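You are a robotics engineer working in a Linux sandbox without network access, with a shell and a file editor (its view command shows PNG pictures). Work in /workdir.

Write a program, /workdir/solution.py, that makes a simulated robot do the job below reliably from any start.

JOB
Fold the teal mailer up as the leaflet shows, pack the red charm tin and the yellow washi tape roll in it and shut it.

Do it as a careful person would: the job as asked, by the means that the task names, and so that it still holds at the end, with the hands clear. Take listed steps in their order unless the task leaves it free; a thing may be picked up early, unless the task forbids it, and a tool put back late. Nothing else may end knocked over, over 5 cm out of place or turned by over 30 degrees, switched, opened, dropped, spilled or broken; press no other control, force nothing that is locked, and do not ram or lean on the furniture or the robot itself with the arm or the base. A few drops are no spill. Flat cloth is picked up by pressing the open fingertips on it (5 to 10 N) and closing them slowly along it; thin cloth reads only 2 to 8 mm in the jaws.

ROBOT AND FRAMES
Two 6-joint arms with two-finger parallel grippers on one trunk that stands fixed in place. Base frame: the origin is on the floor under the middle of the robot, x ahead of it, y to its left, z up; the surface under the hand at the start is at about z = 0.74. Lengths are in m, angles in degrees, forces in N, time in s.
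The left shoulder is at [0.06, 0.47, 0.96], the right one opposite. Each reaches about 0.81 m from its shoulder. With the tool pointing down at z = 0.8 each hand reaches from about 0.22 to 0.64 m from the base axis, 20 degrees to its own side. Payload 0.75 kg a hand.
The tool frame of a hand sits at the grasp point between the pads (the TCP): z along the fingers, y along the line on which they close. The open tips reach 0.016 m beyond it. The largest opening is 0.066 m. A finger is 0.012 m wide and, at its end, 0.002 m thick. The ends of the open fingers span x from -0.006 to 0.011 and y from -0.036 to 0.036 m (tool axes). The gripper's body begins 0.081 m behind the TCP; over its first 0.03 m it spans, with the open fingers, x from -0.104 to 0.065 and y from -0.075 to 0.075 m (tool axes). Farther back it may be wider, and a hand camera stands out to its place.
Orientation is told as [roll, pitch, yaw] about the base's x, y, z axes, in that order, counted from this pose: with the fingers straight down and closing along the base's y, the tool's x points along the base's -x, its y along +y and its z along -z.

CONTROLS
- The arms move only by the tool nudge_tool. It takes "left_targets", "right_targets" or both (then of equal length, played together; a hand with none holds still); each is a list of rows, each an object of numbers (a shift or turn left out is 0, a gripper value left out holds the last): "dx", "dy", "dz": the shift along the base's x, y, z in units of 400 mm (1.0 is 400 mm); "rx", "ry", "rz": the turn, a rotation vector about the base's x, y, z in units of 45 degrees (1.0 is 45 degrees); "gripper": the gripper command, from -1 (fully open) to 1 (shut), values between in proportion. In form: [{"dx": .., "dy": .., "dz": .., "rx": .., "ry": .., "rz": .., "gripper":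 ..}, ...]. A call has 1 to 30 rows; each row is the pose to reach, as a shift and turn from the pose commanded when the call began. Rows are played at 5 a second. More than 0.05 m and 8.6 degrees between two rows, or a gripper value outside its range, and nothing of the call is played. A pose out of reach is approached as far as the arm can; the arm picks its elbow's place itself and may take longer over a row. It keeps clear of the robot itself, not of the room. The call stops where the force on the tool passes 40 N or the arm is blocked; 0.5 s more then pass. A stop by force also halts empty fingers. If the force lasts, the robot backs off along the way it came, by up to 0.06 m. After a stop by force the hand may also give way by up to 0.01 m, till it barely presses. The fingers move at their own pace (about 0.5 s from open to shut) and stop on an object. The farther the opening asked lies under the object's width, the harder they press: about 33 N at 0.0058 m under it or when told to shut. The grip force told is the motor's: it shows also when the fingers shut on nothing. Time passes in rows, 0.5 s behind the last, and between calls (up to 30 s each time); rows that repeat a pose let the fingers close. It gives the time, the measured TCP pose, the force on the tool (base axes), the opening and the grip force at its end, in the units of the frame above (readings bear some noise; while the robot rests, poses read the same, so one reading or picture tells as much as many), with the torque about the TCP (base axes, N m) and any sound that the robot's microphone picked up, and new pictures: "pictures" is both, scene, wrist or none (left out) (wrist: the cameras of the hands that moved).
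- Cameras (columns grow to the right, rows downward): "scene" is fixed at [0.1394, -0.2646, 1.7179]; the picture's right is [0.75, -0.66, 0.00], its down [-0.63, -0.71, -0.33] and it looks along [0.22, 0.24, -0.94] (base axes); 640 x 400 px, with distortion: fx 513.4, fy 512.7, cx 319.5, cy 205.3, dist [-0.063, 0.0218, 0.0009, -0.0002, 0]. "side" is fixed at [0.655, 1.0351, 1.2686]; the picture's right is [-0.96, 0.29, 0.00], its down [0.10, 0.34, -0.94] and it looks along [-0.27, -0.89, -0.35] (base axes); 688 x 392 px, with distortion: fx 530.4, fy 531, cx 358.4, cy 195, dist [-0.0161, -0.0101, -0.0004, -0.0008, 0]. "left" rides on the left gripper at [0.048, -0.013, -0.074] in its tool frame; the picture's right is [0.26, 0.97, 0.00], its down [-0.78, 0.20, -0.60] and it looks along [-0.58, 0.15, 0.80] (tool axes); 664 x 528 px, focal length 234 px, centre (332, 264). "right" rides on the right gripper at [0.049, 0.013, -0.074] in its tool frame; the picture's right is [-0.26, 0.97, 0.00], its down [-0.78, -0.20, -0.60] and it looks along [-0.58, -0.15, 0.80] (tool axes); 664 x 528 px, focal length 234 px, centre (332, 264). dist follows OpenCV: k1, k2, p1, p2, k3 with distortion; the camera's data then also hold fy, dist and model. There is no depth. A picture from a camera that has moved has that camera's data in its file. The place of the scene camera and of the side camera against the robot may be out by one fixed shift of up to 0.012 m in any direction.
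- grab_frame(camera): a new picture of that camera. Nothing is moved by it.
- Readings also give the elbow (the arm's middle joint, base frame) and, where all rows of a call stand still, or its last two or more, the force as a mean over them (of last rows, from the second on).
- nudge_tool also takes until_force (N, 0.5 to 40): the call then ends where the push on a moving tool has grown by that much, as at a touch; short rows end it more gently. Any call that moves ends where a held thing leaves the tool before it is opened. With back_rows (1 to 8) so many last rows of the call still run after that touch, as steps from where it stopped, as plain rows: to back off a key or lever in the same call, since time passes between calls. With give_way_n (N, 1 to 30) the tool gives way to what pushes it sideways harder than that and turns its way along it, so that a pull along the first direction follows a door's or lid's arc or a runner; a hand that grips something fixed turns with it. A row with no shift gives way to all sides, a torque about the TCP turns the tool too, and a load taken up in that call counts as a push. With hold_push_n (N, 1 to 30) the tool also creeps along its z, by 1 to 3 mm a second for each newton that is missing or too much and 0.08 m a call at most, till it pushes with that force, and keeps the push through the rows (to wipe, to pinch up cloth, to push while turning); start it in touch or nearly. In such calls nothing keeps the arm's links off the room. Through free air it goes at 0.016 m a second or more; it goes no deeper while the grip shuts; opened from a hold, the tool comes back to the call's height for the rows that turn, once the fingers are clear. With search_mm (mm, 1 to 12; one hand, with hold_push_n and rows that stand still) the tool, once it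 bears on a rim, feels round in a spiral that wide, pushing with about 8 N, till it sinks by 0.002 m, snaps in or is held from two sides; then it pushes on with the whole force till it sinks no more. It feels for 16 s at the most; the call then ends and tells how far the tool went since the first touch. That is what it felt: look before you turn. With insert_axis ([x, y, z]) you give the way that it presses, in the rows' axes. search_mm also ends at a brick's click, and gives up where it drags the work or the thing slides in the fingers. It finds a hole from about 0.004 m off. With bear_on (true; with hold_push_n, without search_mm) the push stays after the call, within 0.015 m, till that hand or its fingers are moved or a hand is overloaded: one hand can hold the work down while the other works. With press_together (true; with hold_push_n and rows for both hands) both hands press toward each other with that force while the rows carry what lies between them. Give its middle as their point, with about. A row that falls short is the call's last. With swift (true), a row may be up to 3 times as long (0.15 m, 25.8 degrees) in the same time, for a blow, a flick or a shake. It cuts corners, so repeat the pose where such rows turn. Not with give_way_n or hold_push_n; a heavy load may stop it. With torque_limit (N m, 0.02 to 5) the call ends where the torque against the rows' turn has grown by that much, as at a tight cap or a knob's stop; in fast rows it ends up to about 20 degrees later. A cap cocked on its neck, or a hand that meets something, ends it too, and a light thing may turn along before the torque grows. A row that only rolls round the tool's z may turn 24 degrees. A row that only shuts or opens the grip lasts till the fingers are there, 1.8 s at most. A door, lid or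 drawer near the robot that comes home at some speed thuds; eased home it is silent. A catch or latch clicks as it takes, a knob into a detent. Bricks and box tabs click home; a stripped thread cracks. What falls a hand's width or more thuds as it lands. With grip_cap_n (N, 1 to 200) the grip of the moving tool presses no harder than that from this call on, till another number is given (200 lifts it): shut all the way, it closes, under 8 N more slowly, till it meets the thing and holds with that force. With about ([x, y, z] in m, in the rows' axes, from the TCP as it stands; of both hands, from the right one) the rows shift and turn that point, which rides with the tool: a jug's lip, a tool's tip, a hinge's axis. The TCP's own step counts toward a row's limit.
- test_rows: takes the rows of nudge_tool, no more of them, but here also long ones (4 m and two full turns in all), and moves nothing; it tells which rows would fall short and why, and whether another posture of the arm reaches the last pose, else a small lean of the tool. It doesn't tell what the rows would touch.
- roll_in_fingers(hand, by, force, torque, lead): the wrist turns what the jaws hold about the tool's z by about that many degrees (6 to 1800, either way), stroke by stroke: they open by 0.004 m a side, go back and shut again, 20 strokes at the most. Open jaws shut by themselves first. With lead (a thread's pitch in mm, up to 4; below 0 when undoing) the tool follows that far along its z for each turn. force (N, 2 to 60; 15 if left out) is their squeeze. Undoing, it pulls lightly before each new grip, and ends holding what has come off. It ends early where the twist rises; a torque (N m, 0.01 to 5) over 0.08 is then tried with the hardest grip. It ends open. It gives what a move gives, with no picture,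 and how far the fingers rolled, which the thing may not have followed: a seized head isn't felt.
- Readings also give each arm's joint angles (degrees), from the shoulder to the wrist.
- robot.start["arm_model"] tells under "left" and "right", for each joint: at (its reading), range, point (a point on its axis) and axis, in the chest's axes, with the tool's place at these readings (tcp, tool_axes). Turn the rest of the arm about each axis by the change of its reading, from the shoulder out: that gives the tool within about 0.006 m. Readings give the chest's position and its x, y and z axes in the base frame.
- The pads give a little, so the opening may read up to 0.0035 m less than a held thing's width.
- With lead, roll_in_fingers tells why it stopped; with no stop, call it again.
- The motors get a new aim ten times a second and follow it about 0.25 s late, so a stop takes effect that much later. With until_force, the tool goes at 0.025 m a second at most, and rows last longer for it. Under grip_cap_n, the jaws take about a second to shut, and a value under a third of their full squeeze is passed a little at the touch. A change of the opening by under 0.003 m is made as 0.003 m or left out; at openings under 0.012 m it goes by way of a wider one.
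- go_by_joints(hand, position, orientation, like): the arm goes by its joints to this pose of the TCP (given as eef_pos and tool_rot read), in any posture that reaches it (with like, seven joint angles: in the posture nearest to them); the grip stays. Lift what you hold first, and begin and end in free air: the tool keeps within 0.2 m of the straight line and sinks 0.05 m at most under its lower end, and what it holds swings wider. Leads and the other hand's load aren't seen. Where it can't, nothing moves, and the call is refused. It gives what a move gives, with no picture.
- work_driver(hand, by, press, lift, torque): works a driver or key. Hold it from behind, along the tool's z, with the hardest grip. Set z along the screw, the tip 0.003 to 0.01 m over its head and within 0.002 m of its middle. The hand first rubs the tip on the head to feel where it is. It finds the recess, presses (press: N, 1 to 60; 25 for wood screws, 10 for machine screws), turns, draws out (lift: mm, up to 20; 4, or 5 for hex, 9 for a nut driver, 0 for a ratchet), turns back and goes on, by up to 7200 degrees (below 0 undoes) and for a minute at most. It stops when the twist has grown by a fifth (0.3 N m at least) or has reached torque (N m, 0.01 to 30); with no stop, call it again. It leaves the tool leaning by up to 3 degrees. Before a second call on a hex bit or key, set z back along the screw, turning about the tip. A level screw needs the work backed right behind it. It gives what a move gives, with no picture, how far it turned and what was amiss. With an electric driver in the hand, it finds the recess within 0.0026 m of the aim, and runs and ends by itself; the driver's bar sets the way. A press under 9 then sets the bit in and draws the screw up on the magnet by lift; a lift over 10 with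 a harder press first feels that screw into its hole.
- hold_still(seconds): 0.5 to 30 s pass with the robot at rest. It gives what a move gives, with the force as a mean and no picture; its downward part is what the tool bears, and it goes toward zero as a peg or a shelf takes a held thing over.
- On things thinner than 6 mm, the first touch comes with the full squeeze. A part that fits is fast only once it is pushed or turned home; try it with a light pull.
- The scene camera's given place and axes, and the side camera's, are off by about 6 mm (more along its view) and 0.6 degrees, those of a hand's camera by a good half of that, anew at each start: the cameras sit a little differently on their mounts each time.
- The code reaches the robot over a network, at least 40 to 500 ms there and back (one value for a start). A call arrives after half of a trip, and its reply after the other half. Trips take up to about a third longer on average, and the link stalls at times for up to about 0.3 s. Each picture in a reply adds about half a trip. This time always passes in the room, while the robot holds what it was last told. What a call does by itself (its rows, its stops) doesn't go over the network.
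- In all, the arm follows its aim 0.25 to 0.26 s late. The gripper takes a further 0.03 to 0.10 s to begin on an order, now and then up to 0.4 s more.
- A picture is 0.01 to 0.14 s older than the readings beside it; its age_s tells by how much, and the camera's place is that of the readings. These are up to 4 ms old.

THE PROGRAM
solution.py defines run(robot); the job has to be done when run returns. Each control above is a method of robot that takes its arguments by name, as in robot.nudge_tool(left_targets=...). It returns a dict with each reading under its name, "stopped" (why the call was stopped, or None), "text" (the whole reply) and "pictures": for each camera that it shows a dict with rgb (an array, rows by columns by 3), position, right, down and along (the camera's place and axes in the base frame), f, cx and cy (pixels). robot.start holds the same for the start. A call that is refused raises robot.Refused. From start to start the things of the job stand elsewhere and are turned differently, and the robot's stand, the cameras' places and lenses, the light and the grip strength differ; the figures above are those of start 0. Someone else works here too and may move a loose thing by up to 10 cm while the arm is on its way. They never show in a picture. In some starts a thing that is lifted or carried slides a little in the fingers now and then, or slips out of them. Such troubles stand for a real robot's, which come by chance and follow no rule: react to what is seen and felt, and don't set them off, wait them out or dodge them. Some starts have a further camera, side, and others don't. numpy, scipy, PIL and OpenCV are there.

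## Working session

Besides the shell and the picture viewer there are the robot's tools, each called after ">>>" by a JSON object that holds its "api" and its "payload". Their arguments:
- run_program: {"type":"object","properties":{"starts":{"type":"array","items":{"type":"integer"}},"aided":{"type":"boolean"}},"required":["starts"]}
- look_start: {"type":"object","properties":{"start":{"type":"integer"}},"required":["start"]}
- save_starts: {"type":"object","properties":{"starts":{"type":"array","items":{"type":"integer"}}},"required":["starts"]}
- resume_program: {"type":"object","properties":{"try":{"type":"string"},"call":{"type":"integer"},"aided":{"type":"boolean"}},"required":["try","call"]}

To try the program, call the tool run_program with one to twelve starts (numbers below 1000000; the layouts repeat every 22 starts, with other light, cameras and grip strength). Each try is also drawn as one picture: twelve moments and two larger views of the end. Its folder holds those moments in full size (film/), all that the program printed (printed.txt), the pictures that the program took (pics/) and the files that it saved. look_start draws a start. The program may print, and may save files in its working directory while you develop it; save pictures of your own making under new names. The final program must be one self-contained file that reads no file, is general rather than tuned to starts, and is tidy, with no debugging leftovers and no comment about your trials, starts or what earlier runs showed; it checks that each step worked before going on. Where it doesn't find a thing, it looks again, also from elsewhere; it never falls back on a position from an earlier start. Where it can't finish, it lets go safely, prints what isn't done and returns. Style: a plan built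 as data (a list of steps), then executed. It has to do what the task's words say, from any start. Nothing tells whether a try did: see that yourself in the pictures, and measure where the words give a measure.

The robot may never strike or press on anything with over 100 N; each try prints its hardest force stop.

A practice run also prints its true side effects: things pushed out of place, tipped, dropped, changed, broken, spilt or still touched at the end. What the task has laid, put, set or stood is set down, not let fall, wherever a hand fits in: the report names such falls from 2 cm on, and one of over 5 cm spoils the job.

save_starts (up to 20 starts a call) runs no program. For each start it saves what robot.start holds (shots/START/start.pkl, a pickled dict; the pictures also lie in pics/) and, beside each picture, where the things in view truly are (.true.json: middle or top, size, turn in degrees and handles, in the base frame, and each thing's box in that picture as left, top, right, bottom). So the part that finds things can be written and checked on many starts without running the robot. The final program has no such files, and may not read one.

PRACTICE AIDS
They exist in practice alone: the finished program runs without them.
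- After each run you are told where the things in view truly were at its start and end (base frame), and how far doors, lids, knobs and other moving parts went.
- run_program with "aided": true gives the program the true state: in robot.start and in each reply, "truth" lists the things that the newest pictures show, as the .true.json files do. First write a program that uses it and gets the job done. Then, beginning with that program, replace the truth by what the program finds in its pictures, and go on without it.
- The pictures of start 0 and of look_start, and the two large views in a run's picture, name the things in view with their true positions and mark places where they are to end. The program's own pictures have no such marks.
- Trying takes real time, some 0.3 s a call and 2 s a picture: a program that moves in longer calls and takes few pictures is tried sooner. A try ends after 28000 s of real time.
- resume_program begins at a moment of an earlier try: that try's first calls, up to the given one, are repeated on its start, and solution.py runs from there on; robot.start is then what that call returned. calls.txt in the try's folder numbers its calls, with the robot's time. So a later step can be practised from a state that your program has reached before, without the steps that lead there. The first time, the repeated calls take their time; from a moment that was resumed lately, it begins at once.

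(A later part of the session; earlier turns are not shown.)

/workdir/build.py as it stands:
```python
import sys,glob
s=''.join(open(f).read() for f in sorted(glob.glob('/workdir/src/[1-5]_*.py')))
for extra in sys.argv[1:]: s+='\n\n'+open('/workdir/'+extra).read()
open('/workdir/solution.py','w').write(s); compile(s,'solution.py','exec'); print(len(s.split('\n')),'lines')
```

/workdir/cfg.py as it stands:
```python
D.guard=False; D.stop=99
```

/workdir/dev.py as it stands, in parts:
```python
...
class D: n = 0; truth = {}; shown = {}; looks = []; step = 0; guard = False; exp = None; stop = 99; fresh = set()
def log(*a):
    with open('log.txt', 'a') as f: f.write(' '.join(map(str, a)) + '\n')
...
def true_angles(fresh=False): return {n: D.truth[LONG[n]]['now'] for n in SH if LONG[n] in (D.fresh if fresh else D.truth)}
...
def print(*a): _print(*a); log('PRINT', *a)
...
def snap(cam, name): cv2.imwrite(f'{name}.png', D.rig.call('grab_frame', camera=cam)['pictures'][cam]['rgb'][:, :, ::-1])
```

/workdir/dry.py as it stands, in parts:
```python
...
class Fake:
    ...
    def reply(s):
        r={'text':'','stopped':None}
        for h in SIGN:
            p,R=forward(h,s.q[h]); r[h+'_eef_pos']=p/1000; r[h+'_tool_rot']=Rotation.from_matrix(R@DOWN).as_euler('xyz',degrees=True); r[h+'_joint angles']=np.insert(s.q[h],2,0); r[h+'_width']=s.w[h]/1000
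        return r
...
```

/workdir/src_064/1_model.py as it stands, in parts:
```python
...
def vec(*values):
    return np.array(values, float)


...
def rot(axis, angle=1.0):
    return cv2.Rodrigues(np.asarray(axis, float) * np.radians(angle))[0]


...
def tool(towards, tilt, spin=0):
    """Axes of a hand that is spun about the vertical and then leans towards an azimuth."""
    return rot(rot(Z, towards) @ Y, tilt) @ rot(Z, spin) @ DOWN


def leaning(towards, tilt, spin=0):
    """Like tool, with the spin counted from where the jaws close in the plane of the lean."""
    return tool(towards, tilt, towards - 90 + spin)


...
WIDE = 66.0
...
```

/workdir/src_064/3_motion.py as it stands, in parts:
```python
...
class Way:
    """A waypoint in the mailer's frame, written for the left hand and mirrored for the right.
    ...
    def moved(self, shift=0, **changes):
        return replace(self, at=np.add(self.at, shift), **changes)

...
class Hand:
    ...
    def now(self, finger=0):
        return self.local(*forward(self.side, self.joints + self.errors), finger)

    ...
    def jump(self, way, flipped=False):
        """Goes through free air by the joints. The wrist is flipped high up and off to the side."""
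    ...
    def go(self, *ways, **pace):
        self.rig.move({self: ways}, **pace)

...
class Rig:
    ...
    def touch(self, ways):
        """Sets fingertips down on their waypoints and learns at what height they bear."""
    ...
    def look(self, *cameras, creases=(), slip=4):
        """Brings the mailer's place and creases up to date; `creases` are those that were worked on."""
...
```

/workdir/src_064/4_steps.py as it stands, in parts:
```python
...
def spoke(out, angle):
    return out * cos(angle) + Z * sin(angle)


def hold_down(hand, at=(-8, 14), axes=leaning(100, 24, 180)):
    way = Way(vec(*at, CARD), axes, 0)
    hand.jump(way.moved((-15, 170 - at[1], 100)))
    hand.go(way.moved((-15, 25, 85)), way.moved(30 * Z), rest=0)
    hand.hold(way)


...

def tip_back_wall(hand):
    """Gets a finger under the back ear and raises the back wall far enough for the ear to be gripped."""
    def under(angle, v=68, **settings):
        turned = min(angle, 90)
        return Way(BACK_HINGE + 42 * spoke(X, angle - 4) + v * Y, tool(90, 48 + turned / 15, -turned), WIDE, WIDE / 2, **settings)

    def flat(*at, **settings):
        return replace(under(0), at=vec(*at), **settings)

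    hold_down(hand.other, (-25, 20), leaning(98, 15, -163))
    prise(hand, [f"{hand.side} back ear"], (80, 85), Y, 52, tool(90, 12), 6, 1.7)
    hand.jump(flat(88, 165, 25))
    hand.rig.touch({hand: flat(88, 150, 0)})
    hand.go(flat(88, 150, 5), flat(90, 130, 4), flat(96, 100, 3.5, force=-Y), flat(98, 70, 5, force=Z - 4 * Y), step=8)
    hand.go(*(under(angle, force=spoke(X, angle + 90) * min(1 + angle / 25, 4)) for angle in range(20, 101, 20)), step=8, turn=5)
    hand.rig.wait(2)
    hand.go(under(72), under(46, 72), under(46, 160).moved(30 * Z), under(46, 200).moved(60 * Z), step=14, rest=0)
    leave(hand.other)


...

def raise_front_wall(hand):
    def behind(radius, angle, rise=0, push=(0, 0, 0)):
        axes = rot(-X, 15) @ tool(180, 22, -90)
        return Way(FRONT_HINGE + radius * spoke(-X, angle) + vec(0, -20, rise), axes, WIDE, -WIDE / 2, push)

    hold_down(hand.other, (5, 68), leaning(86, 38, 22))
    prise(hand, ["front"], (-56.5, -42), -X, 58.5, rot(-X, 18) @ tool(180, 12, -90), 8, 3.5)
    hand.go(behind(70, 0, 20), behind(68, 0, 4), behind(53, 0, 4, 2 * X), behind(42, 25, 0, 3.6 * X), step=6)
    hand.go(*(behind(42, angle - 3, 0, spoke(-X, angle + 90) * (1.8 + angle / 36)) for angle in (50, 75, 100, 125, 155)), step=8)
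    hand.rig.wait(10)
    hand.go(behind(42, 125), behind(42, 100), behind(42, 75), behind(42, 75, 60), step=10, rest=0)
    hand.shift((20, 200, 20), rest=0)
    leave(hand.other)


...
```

View /workdir/runs/064_start13/film.png

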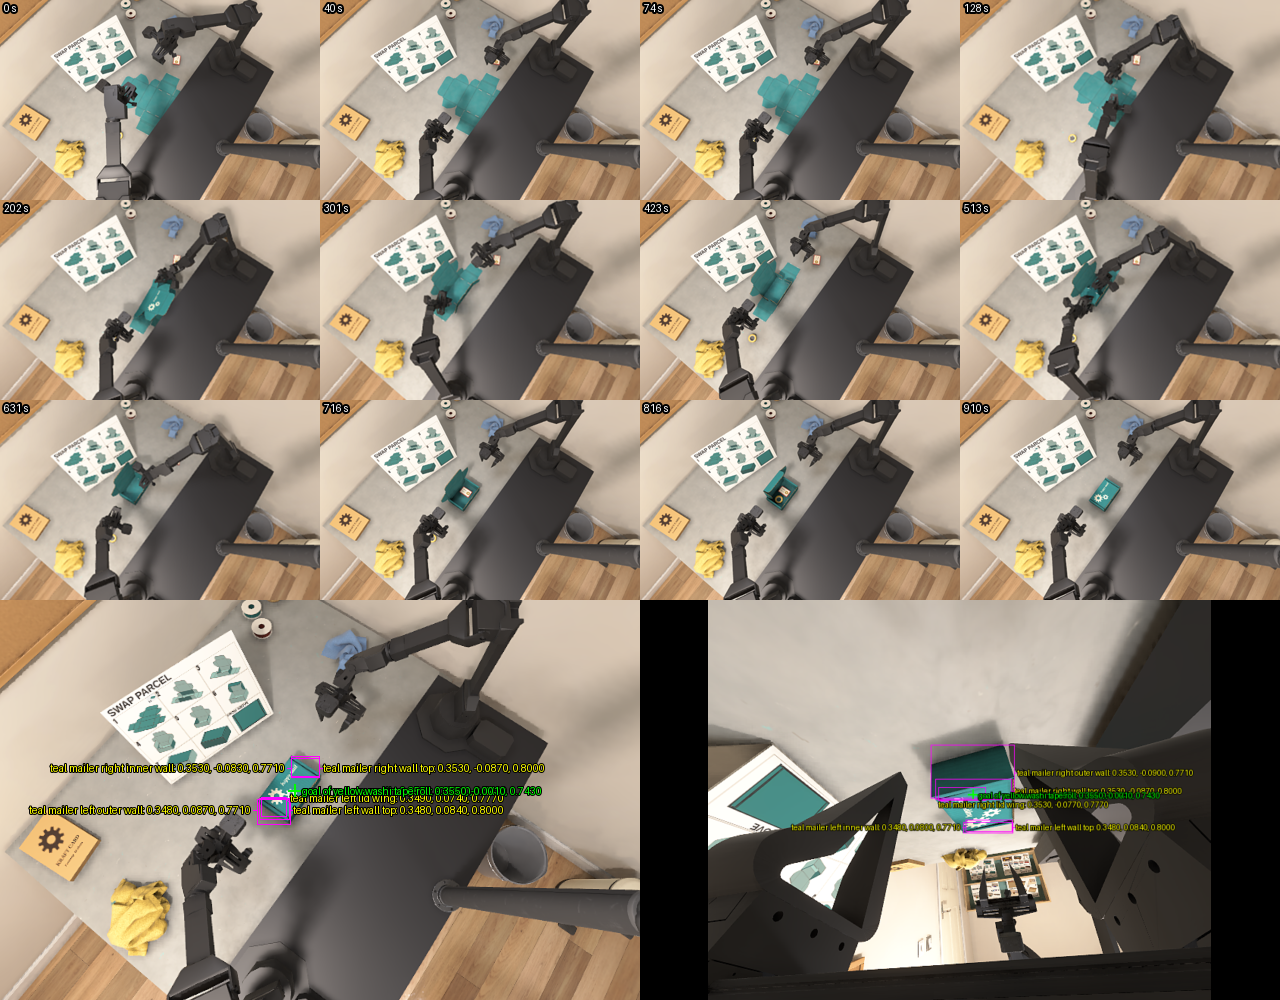

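```bash
cd /workdir; for s in 19 0 7 13 10 5 16; do echo "== $s"; awk '/##### 6/,/##### 7/' runs/064_start$s/log.txt | grep -E "raise_front_wall/prise|prise/touch|LOOK r|STOP|carry_out/raise" | sed -e 's/raise_front_wall//; s/l:e([-0-9,]*) w0//' | cut -c1-100 | awk 'NR<=17' | grep -v " [3-6]N" ; done
```

```text
== 19
146 LOOK r 410,0,0 err [-0.9, 0.1, 0.6] ag [0.82] 0.6s F=2(1) eLB=-3(-8)
149 237s prise/touch  21N r:e(1,2,6) w66 26N | 1,-1,-1  |  
150 239s /prise  20N r:e(0,1,0) w66 14N | 0,-1,-1  |  
151 241s /prise  21N r:e(0,0,-1) w66 13N | 0,-1,-1  | F=11 
152 242s /prise  20N r:e(0,0,-1) w66 12N | 0,-1,-1  | F=23 
153 244s /prise  19N r:e(-2,0,-2) w66 10N | 0,-1,-1  | F=33 
154 246s /prise  17N r:e(-1,0,0) w66 12N | 1,-1,-1  | F=12 
155 LOOK r 410,-1,0 err [-1.4, 0.4, 0.8] ag [0.73] 0.5s F=11(12) eLB=-3(-8)
156 251s carry_out/  17N r:e(-12,-3,-3) w66 9N | 1,0,-1  | F=25 
157 254s carry_out/  16N r:e(-1,-1,4) w66 22N | 3,0,1  | F=144 eLF=-25 eRF=-20 
158 265s carry_out/  | 3,0,1  | F=146 eLF=-28 eRF=-28 
160 270s carry_out/  14N r:e(1,0,0) w66 10N | 3,0,1  |  
== 0
138 LOOK r 408,-1,0 err [-2.5, 3.9, 0.4] ag [0.82] 0.7s F=1(1) eLB=-3(-10)
139 252s /prise  20N r:e(-2,-2,3) w66 2N | 4,-5,0  |  
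141 254s prise/touch  19N r:e(-2,0,5) w66 25N | 4,-5,0  |  
142 256s /prise  21N r:e(0,0,0) w66 16N | 2,-5,0  |  
143 258s /prise  18N r:e(0,0,-2) w66 12N | 2,-4,0  | F=11 
146 264s /prise  18N r:e(0,0,1) w66 12N | 2,-5,0  |  
147 LOOK r 407,-3,0 err [-2.9, 3.3, 0.4] ag [0.89] 0.6s F=2(0) eLB=-3(-10)
150 269s prise/touch  17N r:e(1,4,1) w66 21N | 3,-3,0  |  
151 271s /prise  20N r:e(0,2,0) w66 22N | 2,-3,0  |  
152 272s /prise  20N r:e(0,0,-2) w66 12N | 2,-3,0  | F=10 
153 274s /prise  23N r:e(-1,0,-4) w66 13N | 2,-3,0  | F=20 
154 276s /prise  20N r:e(-1,1,-2) w66 10N | 2,-3,0  | F=34 
== 7
185 LOOK r 407,1,0 err [4.0, -2.1, -0.9] ag [0.8] 0.5s F=-2(0) eLB=-3(-8)
188 382s prise/touch  25N r:e(-1,1,1) w66 26N | -4,2,1  |  
189 384s /prise  21N r:e(-1,-1,1) w66 19N | -5,1,1  |  
190 386s /prise  22N r:e(2,0,0) w66 10N | -5,1,1  | F=11 
191 388s /prise  22N r:e(36,14,8) w66 7N | -5,1,1  | F=0 
193 392s /prise  17N r:e(0,-1,1) w66 13N | -5,1,1  |  
194 LOOK r 406,-1,0 err [4.0, -3.2, -0.8] ag [0.83] 0.5s F=-0(0) eLB=-3(-8)
197 397s prise/touch  16N r:e(0,3,1) w66 21N | -4,3,1  |  
198 399s /prise  23N r:e(1,1,1) w66 18N | -5,3,1  |  
199 401s /prise  22N r:e(0,0,0) w66 11N | -5,3,1  | F=12 
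200 403s /prise  22N r:e(-1,0,-2) w66 11N | -5,3,1  | F=21 
== 13
161 LOOK r 411,1,0 err [2.6, 3.3, -0.8] ag [0.87] 0.8s F=1(1) eLB=-2(-7)
163 265s prise/touch  23N r:e(1,1,1) w66 9N | -3,-3,1  |  
164 267s prise/touch  21N r:e(1,0,7) w66 32N | -3,-3,1  |  
165 268s /prise  23N r:e(-3,1,0) w66 14N | -5,-3,1  |  
166 270s /prise  20N r:e(0,1,1) w66 12N | -5,-3,1  | F=13 
167 272s /prise  21N r:e(0,2,-4) w66 12N | -4,-4,1  | F=21 
168 274s /prise  21N r:e(-1,2,-2) w66 10N | -4,-4,1  | F=34 
169 276s /prise  16N r:e(1,-1,1) w66 12N | -4,-4,1  | F=12 
170 LOOK r 410,1,1 err [3.0, 3.5, 0.1] ag [0.8] 0.5s F=11(12) eLB=-2(-7)
171 281s carry_out/  17N r:e(-14,-3,-3) w66 11N | -3,-4,0  | F=25 
172 284s carry_out/  14N r:e(-3,-2,5) w66 25N | -1,-4,1  | F=145 eLF=-20 eRF=-20 
173 295s carry_out/  | -1,-4,1  | F=151 eLF=-44 eRF=-44 
175 301s carry_out/  14N r:e(1,0,1) w66 9N | -1,-4,1  |  
== 10
147 LOOK r 410,2,0 err [-0.3, -2.2, -0.7] ag [0.82] 0.5s F=0(1) eLB=-2(-8)
150 261s prise/touch  22N r:e(-1,3,4) w66 26N | 1,1,1  |  
151 263s /prise  21N r:e(0,2,0) w66 23N | 0,2,1  |  
152 265s /prise  19N r:e(0,1,1) w66 14N | 0,2,1  | F=13 
153 266s /prise  20N r:e(-1,2,-2) w66 12N | 0,1,1  | F=22 
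154 268s /prise  20N r:e(-2,2,-3) w66 11N | 0,1,1  | F=32 
155 270s /prise  18N r:e(0,2,0) w66 9N | 0,1,1  | F=11 
156 LOOK r 410,1,1 err [-0.0, -2.5, -0.1] ag [0.78] 0.5s F=11(11) eLB=-2(-8)
157 275s carry_out/  17N r:e(-13,-3,-4) w66 11N | 1,2,0  | F=23 
158 279s carry_out/  15N r:e(-2,-3,4) w66 26N | 2,2,0  | F=145 eLF=-25 eRF=-21 
159 290s carry_out/  | 2,3,1  | eRF=-24 
161 295s carry_out/  14N r:e(1,1,1) w66 9N | 2,3,1  |  
== 5
159 LOOK r 410,2,0 err [-1.9, 4.0, -0.3] ag [0.8] 0.6s F=-1(1) eLB=-2(-8)
162 276s prise/touch  20N r:e(-1,1,3) w66 22N | 2,-4,0  |  
163 278s /prise  19N r:e(-2,0,0) w66 19N | 0,-4,0  |  
164 280s /prise  20N r:e(0,0,-1) w66 12N | 0,-4,-1  | F=11 
165 282s /prise  22N r:e(-1,0,-3) w66 12N | 1,-4,0  | F=21 
166 283s /prise  20N r:e(-2,0,-2) w66 12N | 1,-4,0  | F=33 
167 285s /prise  18N r:e(0,0,2) w66 12N | 1,-4,0  | F=12 
168 LOOK r 409,1,0 err [-1.9, 3.5, -0.0] ag [0.78] 0.5s F=10(12) eLB=-2(-8)
169 290s carry_out/  18N r:e(-12,-2,-2) w66 10N | 2,-4,0  | F=25 
170 294s carry_out/  14N r:e(-2,-2,4) w66 27N | 4,-4,0  | F=145 eLF=-31 eRF=-20 
171 305s carry_out/  | 4,-4,1  | eRF=-24 
173 310s carry_out/  15N r:e(2,-1,0) w66 8N | 5,-4,1  |  
== 16
201 LOOK r 411,0,1 err [-0.3, -0.1, -0.5] ag [0.86] 0.7s F=1(1) eLB=-5(-9)
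204 366s prise/touch  22N r:e(2,1,5) w66 22N | 0,-1,0  |  
205 368s /prise  21N r:e(0,0,0) w66 19N | -1,-1,0  |  
206 369s /prise  19N r:e(0,0,-1) w66 12N | -1,-1,0  | F=12 
209 375s /prise  18N r:e(0,0,1) w66 13N | -1,-1,0  |  
210 LOOK r 409,-2,1 err [-0.5, -1.5, -0.2] ag [0.89] 0.6s F=1(0) eLB=-5(-9)
213 379s prise/touch  16N r:e(-1,4,1) w66 26N | 1,1,0  |  
214 381s /prise  22N r:e(1,1,0) w66 20N | 0,1,0  |  
215 382s /prise  21N r:e(0,0,-1) w66 11N | 0,1,0  | F=10 
```

```bash
cd /workdir; cat > sm.py <<'EOF'
import sys,re,glob
# per start: per step: duration, surveys, prise lifts, drags, prints
for d in sorted(glob.glob(f'runs/{sys.argv[1]}_start*')):
    L=open(d+'/log.txt').read().split('##### ')[1:]; out=[]
    for s in L:
        n=s.split()[0]; t=re.findall(r'^\d+ (\d+)s',s,re.M)
        if not t: continue
        f=''
        dr=len(re.findall(r'bring/drag',s))//2+len(re.findall(r'carry/grip',s))//2
        su=s.count('surveyed')-dr; pr=len(re.findall(r'prise/touch',s))//2
        if dr: f+=f'd{dr}'
        if su>1: f+=f'x{su}'
        if pr>1: f+=f'p{pr}'
        if 'PRINT' in s.replace('PRINT finished',''): f+='!'
        if f: out.append(f'{n}:{f}')
    print(d[5:],t[-1] if t else '',' '.join(out),'|',[l[6:100] for l in open(d+'/log.txt') if l.startswith('PRINT')][:2])
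EOF
python3 sm.py 064; awk '/##### 4/,/##### 5/' runs/064_start16/log.txt | grep -E "LOOK|=[0-9]" | sed -e 's/tip_back_wall//; s/l:e([-0-9,]*) w0//' | cut -c1-110 | head -50
```

```text
064_start0 1106 4:d1 6:d1p2 7:d1x2 10:d1x3 11:d1 12:d1! | ['pack the red charm tin: right hand out of reach, approached as far as the arm can: row 14 (row', 'pack the red charm tin: the mailer cannot be made out\n']
064_start10 953 4:d2 6:d1 12:d1 16:x2 | ['finished\n']
064_start13 909 4:d1p3 6:d1 12:d1 | ['finished\n']
064_start16 625 4:d3x2 6:d2x4p12! | ['raise the front wall: stopped in row 6 (left hand): the force on the tool passed its limit at ', 'raise the front wall: the front would not come off the table\n']
064_start19 881 4:d1 6:d1 11:d1 12:d1 | ['finished\n']
064_start3 645 4:d1 6:d2x4p16! | ['raise the front wall: the front would not come off the table\n', 'raise the front wall: the front would not come off the table\n']
064_start5 1067 4:d2 6:d1 10:d1 11:d1x2 12:d1 16:x2 | ['finished\n']
064_start7 1154 4:d3x2 6:d1p2 11:d1 12:d1 | ['finished\n']
69 LOOK slr 314,20,1 err [-1.7, -1.8, 0.3] ag [0.8, 0.79, 0.88] 1.1s 
82 LOOK slr 308,14,0 err [-1.4, -1.5, 0.0] ag [0.8, 0.76, 0.88] 1.0s 
88 LOOK r 309,15,0 err [0.2, -0.3, -0.2] ag [0.92] 0.7s eRB=1(0)
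93 144s /prise  15N r:e(2,-2,3) w66 7N | 1,-1,1  | eRB=15 
94 146s /prise  15N r:e(2,-3,5) w66 7N | 1,-1,1  | eRB=29 
95 147s /prise  13N r:e(2,-3,4) w66 6N | 1,-1,1  | eRB=40 
96 149s /prise  15N r:e(1,0,0) w66 12N | 1,-1,1  | eRB=15 
97 LOOK r 310,14,1 err [0.3, 0.0, -0.0] ag [0.9] 0.6s eRB=17(15)
101 158s carry_out/  17N r:e(10,10,1) w66 11N | 5,4,4  | B=5 eRB=44 
102 164s carry_out/  17N r:e(-12,-4,-1) w66 9N | 5,5,4  | B=23 eRB=53 
104 171s carry_out/  19N r:e(0,-1,0) w66 8N | 5,5,4  | eRB=40 
112 LOOK slr 313,17,5 err [-1.8, -1.3, -0.6] ag [0.84, 0.76, 0.88] 2.3s B=22(22) eRB=38(40)
125 LOOK slr 302,10,1 err [-1.5, -1.4, 0.1] ag [0.85, 0.8, 0.87] 1.0s 
131 LOOK r 304,11,1 err [-1.2, -0.3, 0.0] ag [0.79] 0.6s eRB=39(40)
135 224s carry_out/  19N r:e(3,2,2) w66 11N | 1,0,1  | B=29 eRB=48 
136 229s carry_out/  22N r:e(8,10,-7) w66 16N | 0,-1,0 tilt1 | B=87 wR=-18 
138 237s carry_out/  19N r:e(0,1,0) w66 9N | 3,1,2  | B=42 eRB=50 wR=-5 
146 LOOK slr 305,10,3 err [-2.1, -1.7, -0.3] ag [0.83, 0.67, 0.84] 2.9s B=40 eRB=50(50) wR=-1(-5)
```

```bash
cd /workdir; cat x1.py; cat > x1.py <<'EOF'
def lift(hand, axes, push, lift, top, v=-42, down=4):
    rig = hand.rig; out = -X; radius = 58.5
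    finger = WIDE / 2 * np.sign(axes[:, 1] @ out)
    beside = Way(vec(-56.5, v, 0) + (radius + 9) * out, axes, WIDE, finger)
    hand.jump(beside.moved(45 * Z)); rig.look(hand.side, creases=['front'])
    hand.go(beside.moved(25 * Z), rest=0); rig.touch({hand: beside})
    hand.go(beside.moved(-9 * out, force=-push * out - down * Z), step=4, rest=2, share=1.12)
    centre, angle = (hand.now(finger).at - radius * out) * [1, 1, 0], 0
    log('   tip', np.round(hand.now(finger).at, 1).tolist())
    for goal in range(4, top + 1, 4):
        force = min(goal / 18, 1) * lift * spoke(out, goal + 90) - push * spoke(out, (angle + goal) / 2)
        hand.go(replace(beside, at=centre + radius * spoke(out, goal), force=force), step=4)
        arm = hand.now(finger).at - centre
        angle = np.degrees(np.arctan2(arm[2], arm @ out))
        F = true_angles()['front']
        log(f'   goal {goal} finger {angle:.1f} r {np.hypot(arm[0], arm[2]):.1f} v {arm[1]:.1f} F {F:.1f}', rig.reply['right_wrist_force'])
        if goal == 8: snap('right', f'lift{D.n}')
        if F < goal - 8: break
    hand.go(replace(beside, at=centre + radius * spoke(out, goal) + 10 * out), beside.moved(8 * out + 44 * Z), step=10)
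    return true_angles()['front'] > 5
def exp(rig):
    hand = rig.hands['right']
    hold_down(hand.other, (5, 68), leaning(86, 38, 22))
    for name, a in (('base', (rot(-X, 18) @ tool(180, 12, -90), 8, 3.5, 32)), ('push11', (rot(-X, 18) @ tool(180, 12, -90), 11, 3.5, 32)),
                    ('side8', (rot(-X, 8) @ tool(180, 12, -90), 9, 3.5, 32)), ('tilt22', (rot(-X, 15) @ tool(180, 22, -90), 9, 3.5, 32))):
        log('VARIANT', name)
        if lift(hand, *a): break
D.exp = exp
EOF
echo 064_start3/state129.pkl >> resume.txt; python3 build.py dev.py cfg.py x1.py; sed -n '128,131p' runs/064_start3/calls.txt | cut -c1-100
```

```text
def exp(rig):
    hand=rig.hands['right']
    try: shut_lid(hand)
    except Failed as e: print(e); withdraw(rig)
    rig.world.expect({'lid':90,'tuck':90}); survey(rig,['lid','tuck']); rig.wait(20); survey(rig,['lid','tuck'])
D.exp=exp
1563 lines
128 246.8 s grab_frame
129 247.3 s grab_frame
130 250.5 s go_by_joints
131 252.8 s nudge_tool
```

>>> {"api": "resume_program", "payload": {"try": "064_start3", "call": 129, "aided": true}}

```text
start 3: the program ran to its end; ended at 298 s after 36 calls; force stops 0; side effects: swap box is still touched; picture: runs/065_start3/film.png
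truly, at the start (base frame, m): teal mailer middle [0.296, 0.088, 0.741], turned -108.0 degrees; red charm tin middle [0.403, -0.215, 0.749], turned -123.0 degrees; teal mailer inside top [0.3, 0.087, 0.743], turned -108.0 degrees; yellow washi tape roll middle [0.453, 0.402, 0.748], turned -103.0 degrees; teal mailer left inner wall middle [0.351, 0.263, 0.741], turned to 0.0 degrees (shut 90.0, open 0.0); teal mailer left wall top middle [0.342, 0.232, 0.741], turned to 0.0 degrees (shut 90.0, open 0.0); teal mailer left outer wall middle [0.332, 0.201, 0.741], turned to -0.0 degrees (shut 90.0, open 0.0); teal mailer left back ear middle [0.41, 0.168, 0.741], turned to 0.0 degrees (shut 90.0, open 0.0); teal mailer right wall top middle [0.251, -0.055, 0.741], turned to 0.0 degrees (shut 90.0, open 0.0); teal mailer right outer wall middle [0.261, -0.024, 0.741], turned to -0.0 degrees (shut 90.0, open 0.0); teal mailer right inner wall middle [0.241, -0.086, 0.741], turned to 0.0 degrees (shut 90.0, open 0.0); teal mailer right back ear middle [0.344, -0.042, 0.741], turned to 0.0 degrees (shut 90.0, open 0.0); teal mailer left front ear middle [0.249, 0.219, 0.741], turned to -0.0 degrees (shut 90.0, open 0.0); teal mailer left lid wing middle [0.489, 0.131, 0.741], turned to 0.0 degrees (shut 90.0, open 0.0); teal mailer right front ear middle [0.183, 0.009, 0.741], turned to -0.0 degrees (shut 90.0, open 0.0); teal mailer right lid wing middle [0.43, -0.057, 0.741], turned to 0.0 degrees (shut 90.0, open 0.0)
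truly, at the end (base frame, m): teal mailer middle [0.412, 0.005, 0.741], turned -90.0 degrees; red charm tin middle [0.37, -0.355, 0.749], turned -123.0 degrees; teal mailer inside top [0.416, 0.005, 0.743], turned -90.0 degrees; yellow washi tape roll middle [0.453, 0.402, 0.748], turned -103.0 degrees; teal mailer left outer wall middle [0.413, 0.123, 0.742], turned to 0.1 degrees (shut 90.0, open 0.0); teal mailer left back ear middle [0.479, 0.114, 0.768], turned to -9.0 degrees (shut 90.0, open 0.0); teal mailer front wall middle [0.327, 0.005, 0.745], turned to 7.5 degrees (shut 90.0, open 0.0); teal mailer left wall top middle [0.413, 0.156, 0.742], turned to -0.5 degrees (shut 90.0, open 0.0); teal mailer left front ear middle [0.328, 0.115, 0.745], turned to 0.2 degrees (shut 90.0, open 0.0); teal mailer back wall middle [0.475, 0.005, 0.771], turned to 78.3 degrees (shut 90.0, open 0.0); teal mailer left inner wall middle [0.413, 0.188, 0.742], turned to 0.4 degrees (shut 90.0, open 0.0); teal mailer left lid wing middle [0.493, 0.103, 0.854], turned to 0.2 degrees (shut 90.0, open 0.0); teal mailer lid middle [0.492, 0.004, 0.853], turned to -0.2 degrees (shut 90.0, open 0.0); teal mailer right front ear middle [0.327, -0.105, 0.746], turned to 0.9 degrees (shut 90.0, open 0.0); teal mailer right outer wall middle [0.412, -0.113, 0.742], turned to 0.1 degrees (shut 90.0, open 0.0); teal mailer right back ear middle [0.473, -0.105, 0.769], turned to 1.5 degrees (shut 90.0, open 0.0)
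truly, parts that move: teal mailer left inner wall turns from 90 (shut) to 0 (open) degrees: 0 at the start, -0.1 to 0.7 on the way, 0.4 at the end; teal mailer left wall top turns from 90 (shut) to 0 (open) degrees: 0 at the start, -0.5 to 0 on the way, -0.5 at the end; teal mailer left outer wall turns from 90 (shut) to 0 (open) degrees: -0 at the start, -0.1 to 0.1 on the way, 0.1 at the end; teal mailer left back ear turns from 90 (shut) to 0 (open) degrees: 0 at the start, -21.7 to 0 on the way, -9 at the end; teal mailer right wall top turns from 90 (shut) to 0 (open) degrees: 0 at the start, -0.4 to 1.6 on the way, -0.4 at the end; teal mailer right outer wall turns from 90 (shut) to 0 (open) degrees: -0 at the start, -0.1 to 2.3 on the way, 0.1 at the end; teal mailer right inner wall turns from 90 (shut) to 0 (open) degrees: 0 at the start, 0 to 1.3 on the way, 0.4 at the end; teal mailer right back ear turns from 90 (shut) to 0 (open) degrees: 0 at the start, -23.4 to 42.6 on the way, 1.5 at the end
```

```bash
cd /workdir; grep -E "VARIANT|goal|tip |STOP" runs/065_start3/log.txt | cut -c1-120; ls runs/065_start3/*.png
```

```text
VARIANT base
   tip [-114.2, -39.7, 0.3]
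   goal 4 finger 4.1 r 58.7 v 0.2 F 4.1 [-2.8, 10.4, -7.5]
   goal 8 finger 7.0 r 58.6 v 0.1 F 7.1 [-4.1, 9.7, -7.6]
   goal 12 finger 10.0 r 58.4 v 0.7 F 10.0 [-5.0, 6.0, -7.4]
   goal 16 finger 13.2 r 58.8 v 0.7 F 13.1 [-7.4, 1.3, -9.2]
   goal 20 finger 57.4 r 33.2 v 12.1 F 0.0 [2.7, 4.2, -4.8]
VARIANT push11
   tip [-115.3, -41.0, 0.5]
   goal 4 finger 3.8 r 58.8 v -0.1 F 3.3 [-4.3, 13.5, -7.3]
   goal 8 finger 7.0 r 58.4 v 0.8 F 6.4 [-8.1, 3.4, -8.2]
   goal 12 finger 10.2 r 58.5 v 1.4 F 9.6 [-9.6, 1.7, -8.3]
   goal 16 finger 13.5 r 58.5 v 1.4 F 12.8 [-8.7, 2.4, -8.1]
   goal 20 finger 17.0 r 58.7 v 1.3 F 16.3 [-8.5, 4.3, -8.1]
   goal 24 finger 21.6 r 58.8 v 1.3 F 21.1 [-9.9, 1.3, -6.5]
   goal 28 finger 23.8 r 58.8 v 1.6 F 23.2 [-10.6, 0.6, -6.0]
   goal 32 finger 26.2 r 58.6 v 1.4 F 25.5 [-12.1, -1.9, -5.0]
runs/065_start3/film.png
runs/065_start3/lift144.png
runs/065_start3/lift157.png
```

```bash
cd /workdir; f(){ sed -e 's/carry_out\///' | cut -c1-150; }; grep -B7 -A3 STOP runs/064_start16/log.txt | f; echo; awk '/##### 12/,0' runs/064_start0/log.txt | f | head -42
```

```text
166 LOOK slr 297,9,6 err [-1.8, -1.3, -0.5] ag [0.73, 0.71, 0.79] 2.7s B=85 eLB=-1(-9) eRB=8(7)
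=== 166 surveyed
##### 6 raise the front wall
167 300s drag/jump left | 2,1,1  |  
168 302s drag/jump right | 2,1,1  |  
169 304s drag/touch l:e(-1,0,0) w0 4N r:e(0,-1,0) w0 3N | 2,1,1  |  
170 306s drag/touch l:e(-2,2,-1) w0 17N r:e(-2,1,2) w0 23N | 2,1,1  | oR=-0 tR=-0 
171 308s bring/drag l:e(-117,22,1) w0 4N r:e(-79,-21,0) w0 8N | 17,-1,1  | iR=0 STOP stopped in row 6 (left hand): the force on the tool passed its li
PRINT raise the front wall: stopped in row 6 (left hand): the force on the tool passed its limit at 40 N (the readings are from after the stop); the c
172 310s withdraw l:e(-3,2,-2) w12 6N | 17,-1,1  |  
173 312s withdraw l:e(-3,3,-3) w12 9N | 17,-1,1  | B=83 

##### 12 pack the red charm tin
474 SPOT red scene 0.51 360,-360 err -2,1
475 920s find/jump left | 1,-3,0  |  
478 923s stand_off/jump left | 1,-3,0  |  
478 SPOT red scene 0.50 360,-360 err -2,1
479 926s find/jump right | 1,-3,0  |  
482 929s stand_off/jump right | 1,-3,0  |  
482 SPOT red right 0.92 360,-358 err -2,2
483 933s carry/jump left | 1,-3,0  |  
484 935s bring/carry l:e(0,0,-1) w34 9N | 1,-3,0  |  
485 937s carry/grip l:e(1,0,-1) w8 8N | 2,-3,0  | iL=89 
486 939s bring/carry l:e(0,-1,1) w8 11N | 2,-3,0  |  
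487 941s carry/grip l:e(-1,-1,2) w30 9N | 2,-3,0  |  
488 943s bring/carry l:e(0,0,-1) w30 9N | 2,-3,0  |  
489 946s stand_off/jump left | 2,-3,0  |  
490 947s stand_off/grip l:e(1,0,1) w66 5N | 2,-3,0  |  
491 949s stand_off/jump right | 2,-3,0  |  
494 LOOK slr 355,0,0 err [-2.2, 2.9, 0.1] ag [0.81, 0.59, 0.67] 0.9s 
=== 494 surveyed
495 954s find/jump left | 2,-3,0  |  
498 957s stand_off/jump left | 2,-3,0  |  
499 960s find/jump right | 2,-3,0  |  
502 963s stand_off/jump right | 2,-3,0  |  
502 SPOT red right 0.92 360,-358 err -2,2
503 966s take/jump right | 2,-3,0  |  
504 SPOT red right 0.89 360,-358 err -2,2
505 970s pack/take r:e(-2,2,-1) w66 4N | 2,-3,0  |  
506 972s take/grip r:e(-2,1,-1) w47 4N | 2,-3,0  |  
507 975s pack r:e(5,69,-1) w47 6N | 2,-3,0  |  right hand out of reach, approached as far as the arm can: row 14 (row 14: joint 6 at its end (1 is at 
PRINT pack the red charm tin: right hand out of reach, approached as far as the arm can: row 14 (row 14: joint 6 at its end (1 is at the shoulder); sh
508 978s withdraw r:e(-1,-1,-3) w59 8N | 2,-3,0  |  
509 980s withdraw r:e(0,0,-3) w59 6N | 2,-3,0  |  
510 984s stand_off/jump right | 2,-3,0  |  
511 985s stand_off/grip r:e(0,0,-1) w66 2N | 2,-3,0  |  
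514 LOOK slr 355,0,0 err [-2.2, 2.8, 0.1] ag [0.8, 0.6, 0.66] 1.1s 
=== 514 surveyed
514 SPOT red right 0.75 350,-231 err -2,2
514 SPOT red right 0.75 350,-231 err -2,2
515 992s take/jump right | 2,-3,0  |  
516 SPOT red right 0.87 350,-231 err -2,2
517 996s pack/take r:e(-1,0,0) w66 3N | 2,-3,0  |  
518 997s take/grip r:e(-1,0,0) w47 6N | 2,-3,0  |  
```

```bash
cd /workdir; f(){ sed -e 's/carry_out\///' | cut -c1-170; }; awk '/##### 12/,0' runs/064_start0/log.txt | f | sed -n '43,62p'; python3 - <<'EOF'
import json,glob
import re
L=open('/workdir/runs/064_start0/calls.txt').read().split('\n')
print(L[505:508],L[518:522])
EOF
```

```text
519 1002s pack r:e(-1,-1,0) w47 10N | -71,32,-45  | Lid=2 
520 1005s pack r:e(-1,-8,21) w47 26N | -85,89,-25 tilt2 | B=90 Lid=7 wR=2 
521 1007s pack/set_down r:e(5,-5,15) w47 18N | -81,85,-19 tilt36 | Lid=61 wL=-7 iR=85 wR=-4 
522 1008s set_down/grip r:e(6,-5,15) w57 13N | -82,86,-18 tilt36 |  
523 1013s pack r:e(0,-3,0) w57 7N | -92,85,-13  | Lid=30 wL=-1 wR=-0 
524 1015s stand_off/jump right | -92,85,-13  |  
525 1017s stand_off/grip r:e(0,0,0) w66 2N | -92,85,-13  |  
529 1024s stand_off/jump left | -92,85,-13  |  
530 1025s stand_off/jump right | -92,85,-13  |  
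534 1036s stand_off/jump left | -92,85,-13  |  
535 1038s stand_off/jump right | -92,85,-13  |  
PRINT pack the red charm tin: the mailer cannot be made out
539 1049s stand_off/jump left | -92,85,-13  |  
540 1051s stand_off/jump right | -92,85,-13  |  
544 1057s stand_off/jump left | -92,85,-13  |  
545 1058s stand_off/jump right | -92,85,-13  |  
549 1070s stand_off/jump left | -92,85,-13  |  
550 1072s stand_off/jump right | -92,85,-13  |  
PRINT pack the red charm tin: the mailer cannot be made out
554 1083s stand_off/jump left | -92,85,-13  |  
['506 971.5 s nudge_tool', '507 975.1 s nudge_tool', '508 978.1 s nudge_tool'] ['519 1002.1 s nudge_tool', '520 1005.3 s nudge_tool', '521 1006.9 s nudge_tool', '522 1008.3 s nudge_tool']
```

```bash
cd /workdir; cat > st.sh <<'EOF'
#!/bin/bash
# st.sh RUN STEP : changed lines of a step
awk "/##### $2 /{f=1;print;next} /#####/{f=0} f" runs/$1/log.txt | grep -E "LOOK|[A-Za-z]=[-0-9]|PRINT|STOP|heard|tilt|REFUSED|reach" | sed -e 's/carry_out\///; s/ w0 / /g; s/  */ /g; s/ err / e/; s/, /,/g' | cut -c1-${3:-130}
EOF
chmod +x st.sh; ./st.sh 064_start0 7; echo; ./st.sh 064_start0 10; echo; ./st.sh 064_start10 16
```

```text
175 LOOK r 410,-8,2 e[-3.6,1.3,0.1] ag [0.89] 0.3s 
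177 334s fold_ears/fold_ear l:e(0,-1,0) 22N r:e(0,-1,0) 8N | 4,-2,0 | eRB=144 
179 342s fold_ears/fold_ear l:e(1,-1,0) 20N r:e(0,1,1) 9N | 4,-2,0 | eRB=84 
181 LOOK r 412,-6,1 e[-2.0,3.9,-0.7] ag [0.92] 0.2s eRB=0(84)
183 350s fold_ears/fold_ear l:e(18,11,1) 22N r:e(0,7,-5) 17N | 23,11,15 tilt1 | F=101 eRF=22 oR=-2 tR=2 
184 355s fold_ears/fold_ear | 23,11,15 tilt1 | 
185 358s fold_ears/fold_ear l:e(18,10,0) 18N r:e(-1,0,1) 10N | 24,11,15 | F=87 eRF=8 oR=0 
195 LOOK slr 432,7,17 e[-2.1,3.5,0.5] ag [0.88,0.74,0.77] 4.6s F=84 B=79 eRF=7(8) eRB=83(84)
199 385s drag/touch l:e(-2,1,1) 21N r:e(-2,1,0) 16N | 2,-4,-1 | tR=-0 
208 LOOK slr 415,-6,3 e[-2.1,2.4,0.4] ag [0.93,0.76,0.83] 0.8s 
214 LOOK r 416,-8,3 e[-2.6,1.8,-0.0] ag [0.82] 0.2s 
216 417s fold_ears/fold_ear l:e(2,0,0) 21N r:e(-4,-2,-2) 7N | 6,-2,2 | F=76 eRF=166 
218 424s fold_ears/fold_ear l:e(3,0,0) 22N r:e(2,-1,0) 9N | 6,-2,2 | eRF=97 
228 LOOK slr 419,-8,5 e[-2.8,2.3,0.1] ag [0.92,0.81,0.85] 4.1s F=77 B=78 eRF=95(97) eRB=82(84)

280 LOOK l 422,0,5 e[-5.3,3.6,-0.2] ag [0.94] 0.8s tL=-1(-0) iL=0(0)
285 563s raise_side/prise l:e(1,0,3) w66 8N r:e(-1,-6,0) 15N | 4,1,0 | oL=2 tL=5 iL=5 
286 564s raise_side/prise l:e(1,1,0) w66 11N r:e(-1,-6,0) 15N | 4,1,0 | oL=0 tL=12 iL=12 
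287 566s raise_side/prise l:e(1,0,1) w66 9N r:e(-1,-6,0) 15N | 4,1,0 | tL=16 iL=21 
288 568s raise_side/prise l:e(1,-1,3) w66 6N r:e(-1,-6,0) 15N | 4,1,0 | iL=37 
289 570s raise_side/prise l:e(1,-1,0) w66 10N r:e(-1,-6,0) 15N | 4,1,0 | tL=2 iL=14 
290 LOOK l 421,4,5 e[-4.6,3.1,-0.3] ag [0.96] 0.9s tL=-3(2) iL=21(14)
292 579s fold_side/raise_side l:e(0,2,1) w41 12N r:e(-1,-6,0) 16N | 5,-3,0 | B=85 eLB=91 oL=90 tL=11 iL=20 
294 585s fold_side/raise_side l:e(1,0,3) w50 9N r:e(-1,-6,0) 15N | 5,-3,0 | eLB=85 oL=46 tL=4 iL=16 
296 591s fold_side/roll_side l:e(2,1,1) w66 12N r:e(-1,-6,0) 16N | 5,-3,0 | eLF=95 eLB=92 oL=91 tL=23 iL=32 
297 593s roll_side/rolling l:e(1,3,-2) w63 10N r:e(-1,-6,0) 17N | 5,-3,0 | tL=52 
298 595s roll_side/rolling l:e(1,0,0) w63 3N r:e(-1,-6,0) 17N | 5,-3,0 | eLF=92 eLB=91 tL=63 
299 597s roll_side/rolling l:e(3,1,1) w63 3N r:e(-1,-6,0) 18N | 5,-3,0 | tL=77 
300 598s roll_side/rolling l:e(0,1,-2) w57 6N r:e(0,-4,0) 19N | 6,-5,0 | tL=91 iL=34 
303 605s roll_side/rolling l:e(-2,0,0) w46 8N | 12,-8,3 | eLF=89 oL=88 tL=97 iL=45 
304 607s roll_side/rolling l:e(-2,-2,0) w36 9N | 11,-4,2 | iL=53 
305 609s roll_side/rolling l:e(-1,-4,2) w30 11N | 11,-7,2 | iL=61 
306 611s fold_side/latch_side l:e(1,-1,1) w22 13N | 12,-2,1 tilt1 | tL=86 iL=80 
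307 612s fold_side/latch_side l:e(2,-3,2) w15 12N | 12,-3,1 tilt1 | tL=74 iL=98 
308 614s fold_side/latch_side l:e(1,0,-1) w8 12N | 10,-2,0 tilt1 | tL=69 iL=111 
309 616s fold_side/latch_side l:e(0,0,0) w15 8N | 10,-2,0 | F=86 tL=72 iL=100 
310 LOOK l 426,5,5 e[-4.6,3.0,-0.2] ag [0.74] 0.3s tL=90(72) iL=90(100) wL=-2(1)
312 619s latch_side/grip l:e(-1,1,-1) w8 7N | 11,-1,0 | tL=69 iL=111 
314 623s fold_side/latch_side l:e(0,0,1) w8 21N | 11,-1,0 | oL=90 
315 624s fold_side/latch_side l:e(0,-1,2) w8 5N | 12,-2,0 | tL=71 iL=109 
316 626s latch_side/grip l:e(1,-1,3) w14 5N | 12,-1,-1 | iL=103 
317 628s fold_side/latch_side l:e(0,0,1) w44 6N | 7,-3,3 | B=83 eLB=84 oL=52 tL=54 iL=61 
318 LOOK l 428,7,6 e[-5.2,4.7,-2.1] ag [0.53] 0.2s Lid=4(0) eLB=90(84) oL=90(52) tL=90(54) iL=90(61) wL=-2(1)
319 632s fold_side/latch_side l:e(0,-2,5) 9N | 5,-5,2 | eLB=90 oL=54 iL=63 
320 634s fold_side/latch_side l:e(0,-8,8) 22N | 5,-5,2 | eLB=102 oL=62 tL=36 iL=82 
321 636s fold_side/latch_side l:e(0,-1,2) 9N | 1,5,2 | eLB=85 oL=52 tL=48 iL=64 
328 LOOK slr 426,14,8 e[-2.6,1.9,-0.0] ag [0.86,0.62,0.81] 2.8s eLB=89(85) oL=49(52) tL=87(48) iL=23(64)
341 LOOK slr 417,1,0 e[-2.4,2.5,0.2] ag [0.86,0.76,0.84] 0.6s eLB=88(85) tL=86(48) iL=23(64)
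347 LOOK l 415,3,1 e[-3.6,3.1,0.5] ag [0.8] 0.8s eLB=88(85) tL=86(48) iL=23(64)
353 702s fold_side/roll_side l:e(-3,-2,-1) w66 9N r:e(1,-1,0) 20N | 5,-2,-1 | oL=55 
354 704s roll_side/rolling l:e(1,6,-6) w63 9N r:e(1,-1,0) 25N | 5,-2,-1 | oL=72 
355 706s roll_side/rolling l:e(4,6,-3) w60 7N r:e(1,-1,0) 25N | 5,-2,-1 | eLB=92 oL=75 tL=50 
356 708s roll_side/rolling l:e(5,5,0) w64 4N r:e(1,-1,0) 25N | 5,-2,-1 | eLB=87 oL=78 tL=52 iL=67 
357 710s roll_side/rolling l:e(0,5,-5) w56 11N r:e(1,-1,0) 23N | 5,-2,-1 | oL=85 tL=59 iL=75 
360 717s roll_side/rolling l:e(-3,2,-2) w46 8N | 11,-6,4 | eLB=89 oL=87 tL=64 iL=81 
361 719s roll_side/rolling l:e(-1,0,-1) w37 10N | 12,-4,3 | tL=71 iL=83 
362 721s roll_side/rolling l:e(0,-1,0) w28 9N | 13,-9,3 | oL=89 tL=76 iL=90 
363 723s fold_side/latch_side l:e(1,2,1) w19 11N | 11,-2,0 | iL=93 
364 725s fold_side/latch_side l:e(1,0,1) w14 11N | 10,-4,0 | tL=70 iL=108 
365 726s fold_side/latch_side l:e(1,-1,2) w8 10N | 9,-4,0 | tL=68 iL=112 
366 728s fold_side/latch_side l:e(1,1,0) w15 10N | 10,-2,-1 | tL=72 iL=101 
367 LOOK l 421,4,0 e[-4.4,3.2,0.3] ag [0.8] 0.3s B=80(84) tL=90(72) iL=90(101)
369 732s latch_side/grip l:e(-1,0,-2) w8 2N | 9,-3,0 | tL=70 iL=110 
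375 LOOK l 426,4,-1 e[-3.3,3.0,-0.7] ag [0.81] 0.3s Lid=4(0) tL=90(70) iL=90(109) wL=-3(1)
377 746s fold_side/latch_side l:e(1,-2,-1) 24N | 3,-3,0 | iL=109 
385 LOOK slr 426,5,0 e[-2.3,1.3,0.6] ag [0.79,0.68,0.88] 2.4s eLB=93(90) oL=95(90) tL=92(70) iL=92(109)
392 LOOK l 425,4,-1 e[-4.1,3.0,-0.5] ag [0.9] 0.3s tL=90(70) iL=90(109)
394 774s latch_side/grip l:e(1,0,2) w8 1N | 4,-3,0 | iL=111 
396 777s fold_side/latch_side l:e(-1,0,-4) w9 15N | 4,-3,1 | F=87 B=87 tL=81 iL=99 heard: click,click 
400 LOOK l 426,5,0 e[-3.9,5.4,-0.5] ag [0.73] 0.1s F=83(88) B=84(88) Lid=4(0) tL=90(81) iL=90(98) wL=-3(1)
402 788s fold_side/latch_side l:e(0,-1,-1) 21N | 4,-5,0 | oL=90 tL=94 iL=86 
408 LOOK slr 427,3,0 e[-2.3,1.3,0.1] ag [0.8,0.77,0.71] 0.9s oL=90(90) tL=90(93) iL=90(86)

446 LOOK r 367,2,0 e[-0.6,-2.6,0.2] ag [0.67] 0.3s 
448 838s fold_wing l:e(1,-1,0) 24N r:e(25,22,4) 10N | 0,3,0 | wR=54 
450 848s fold_wing l:e(-3,-4,0) 23N r:e(0,0,1) 9N | -3,1,-2 | B=91 Lid=2 tL=93 wR=34 
452 852s fold_wing/leave l:e(-2,-1,1) 9N | -3,1,-2 | T=51 
459 LOOK slr 364,-1,-2 e[-0.4,-3.8,0.1] ag [0.8,0.71,0.64] 1.7s T=59(51) wL=84(91) wR=34(34)
461 867s fold_wing l:e(2,2,1) 10N | 0,4,0 | Lid=-1 
465 LOOK r 364,0,-2 e[0.4,-2.9,0.2] ag [0.8] 0.2s Lid=2(-1)
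467 878s fold_wing l:e(0,-1,0) 23N r:e(3,0,4) 6N | 1,3,0 | B=88 Lid=-4 wR=158 
469 888s fold_wing l:e(0,-2,0) 23N r:e(-1,-2,0) 8N | 1,2,0 | Lid=-1 wR=93 
478 LOOK slr 364,0,-2 e[-1.4,-2.3,0.0] ag [0.86,0.75,0.69] 1.7s wL=84(91) wR=104(93)
```

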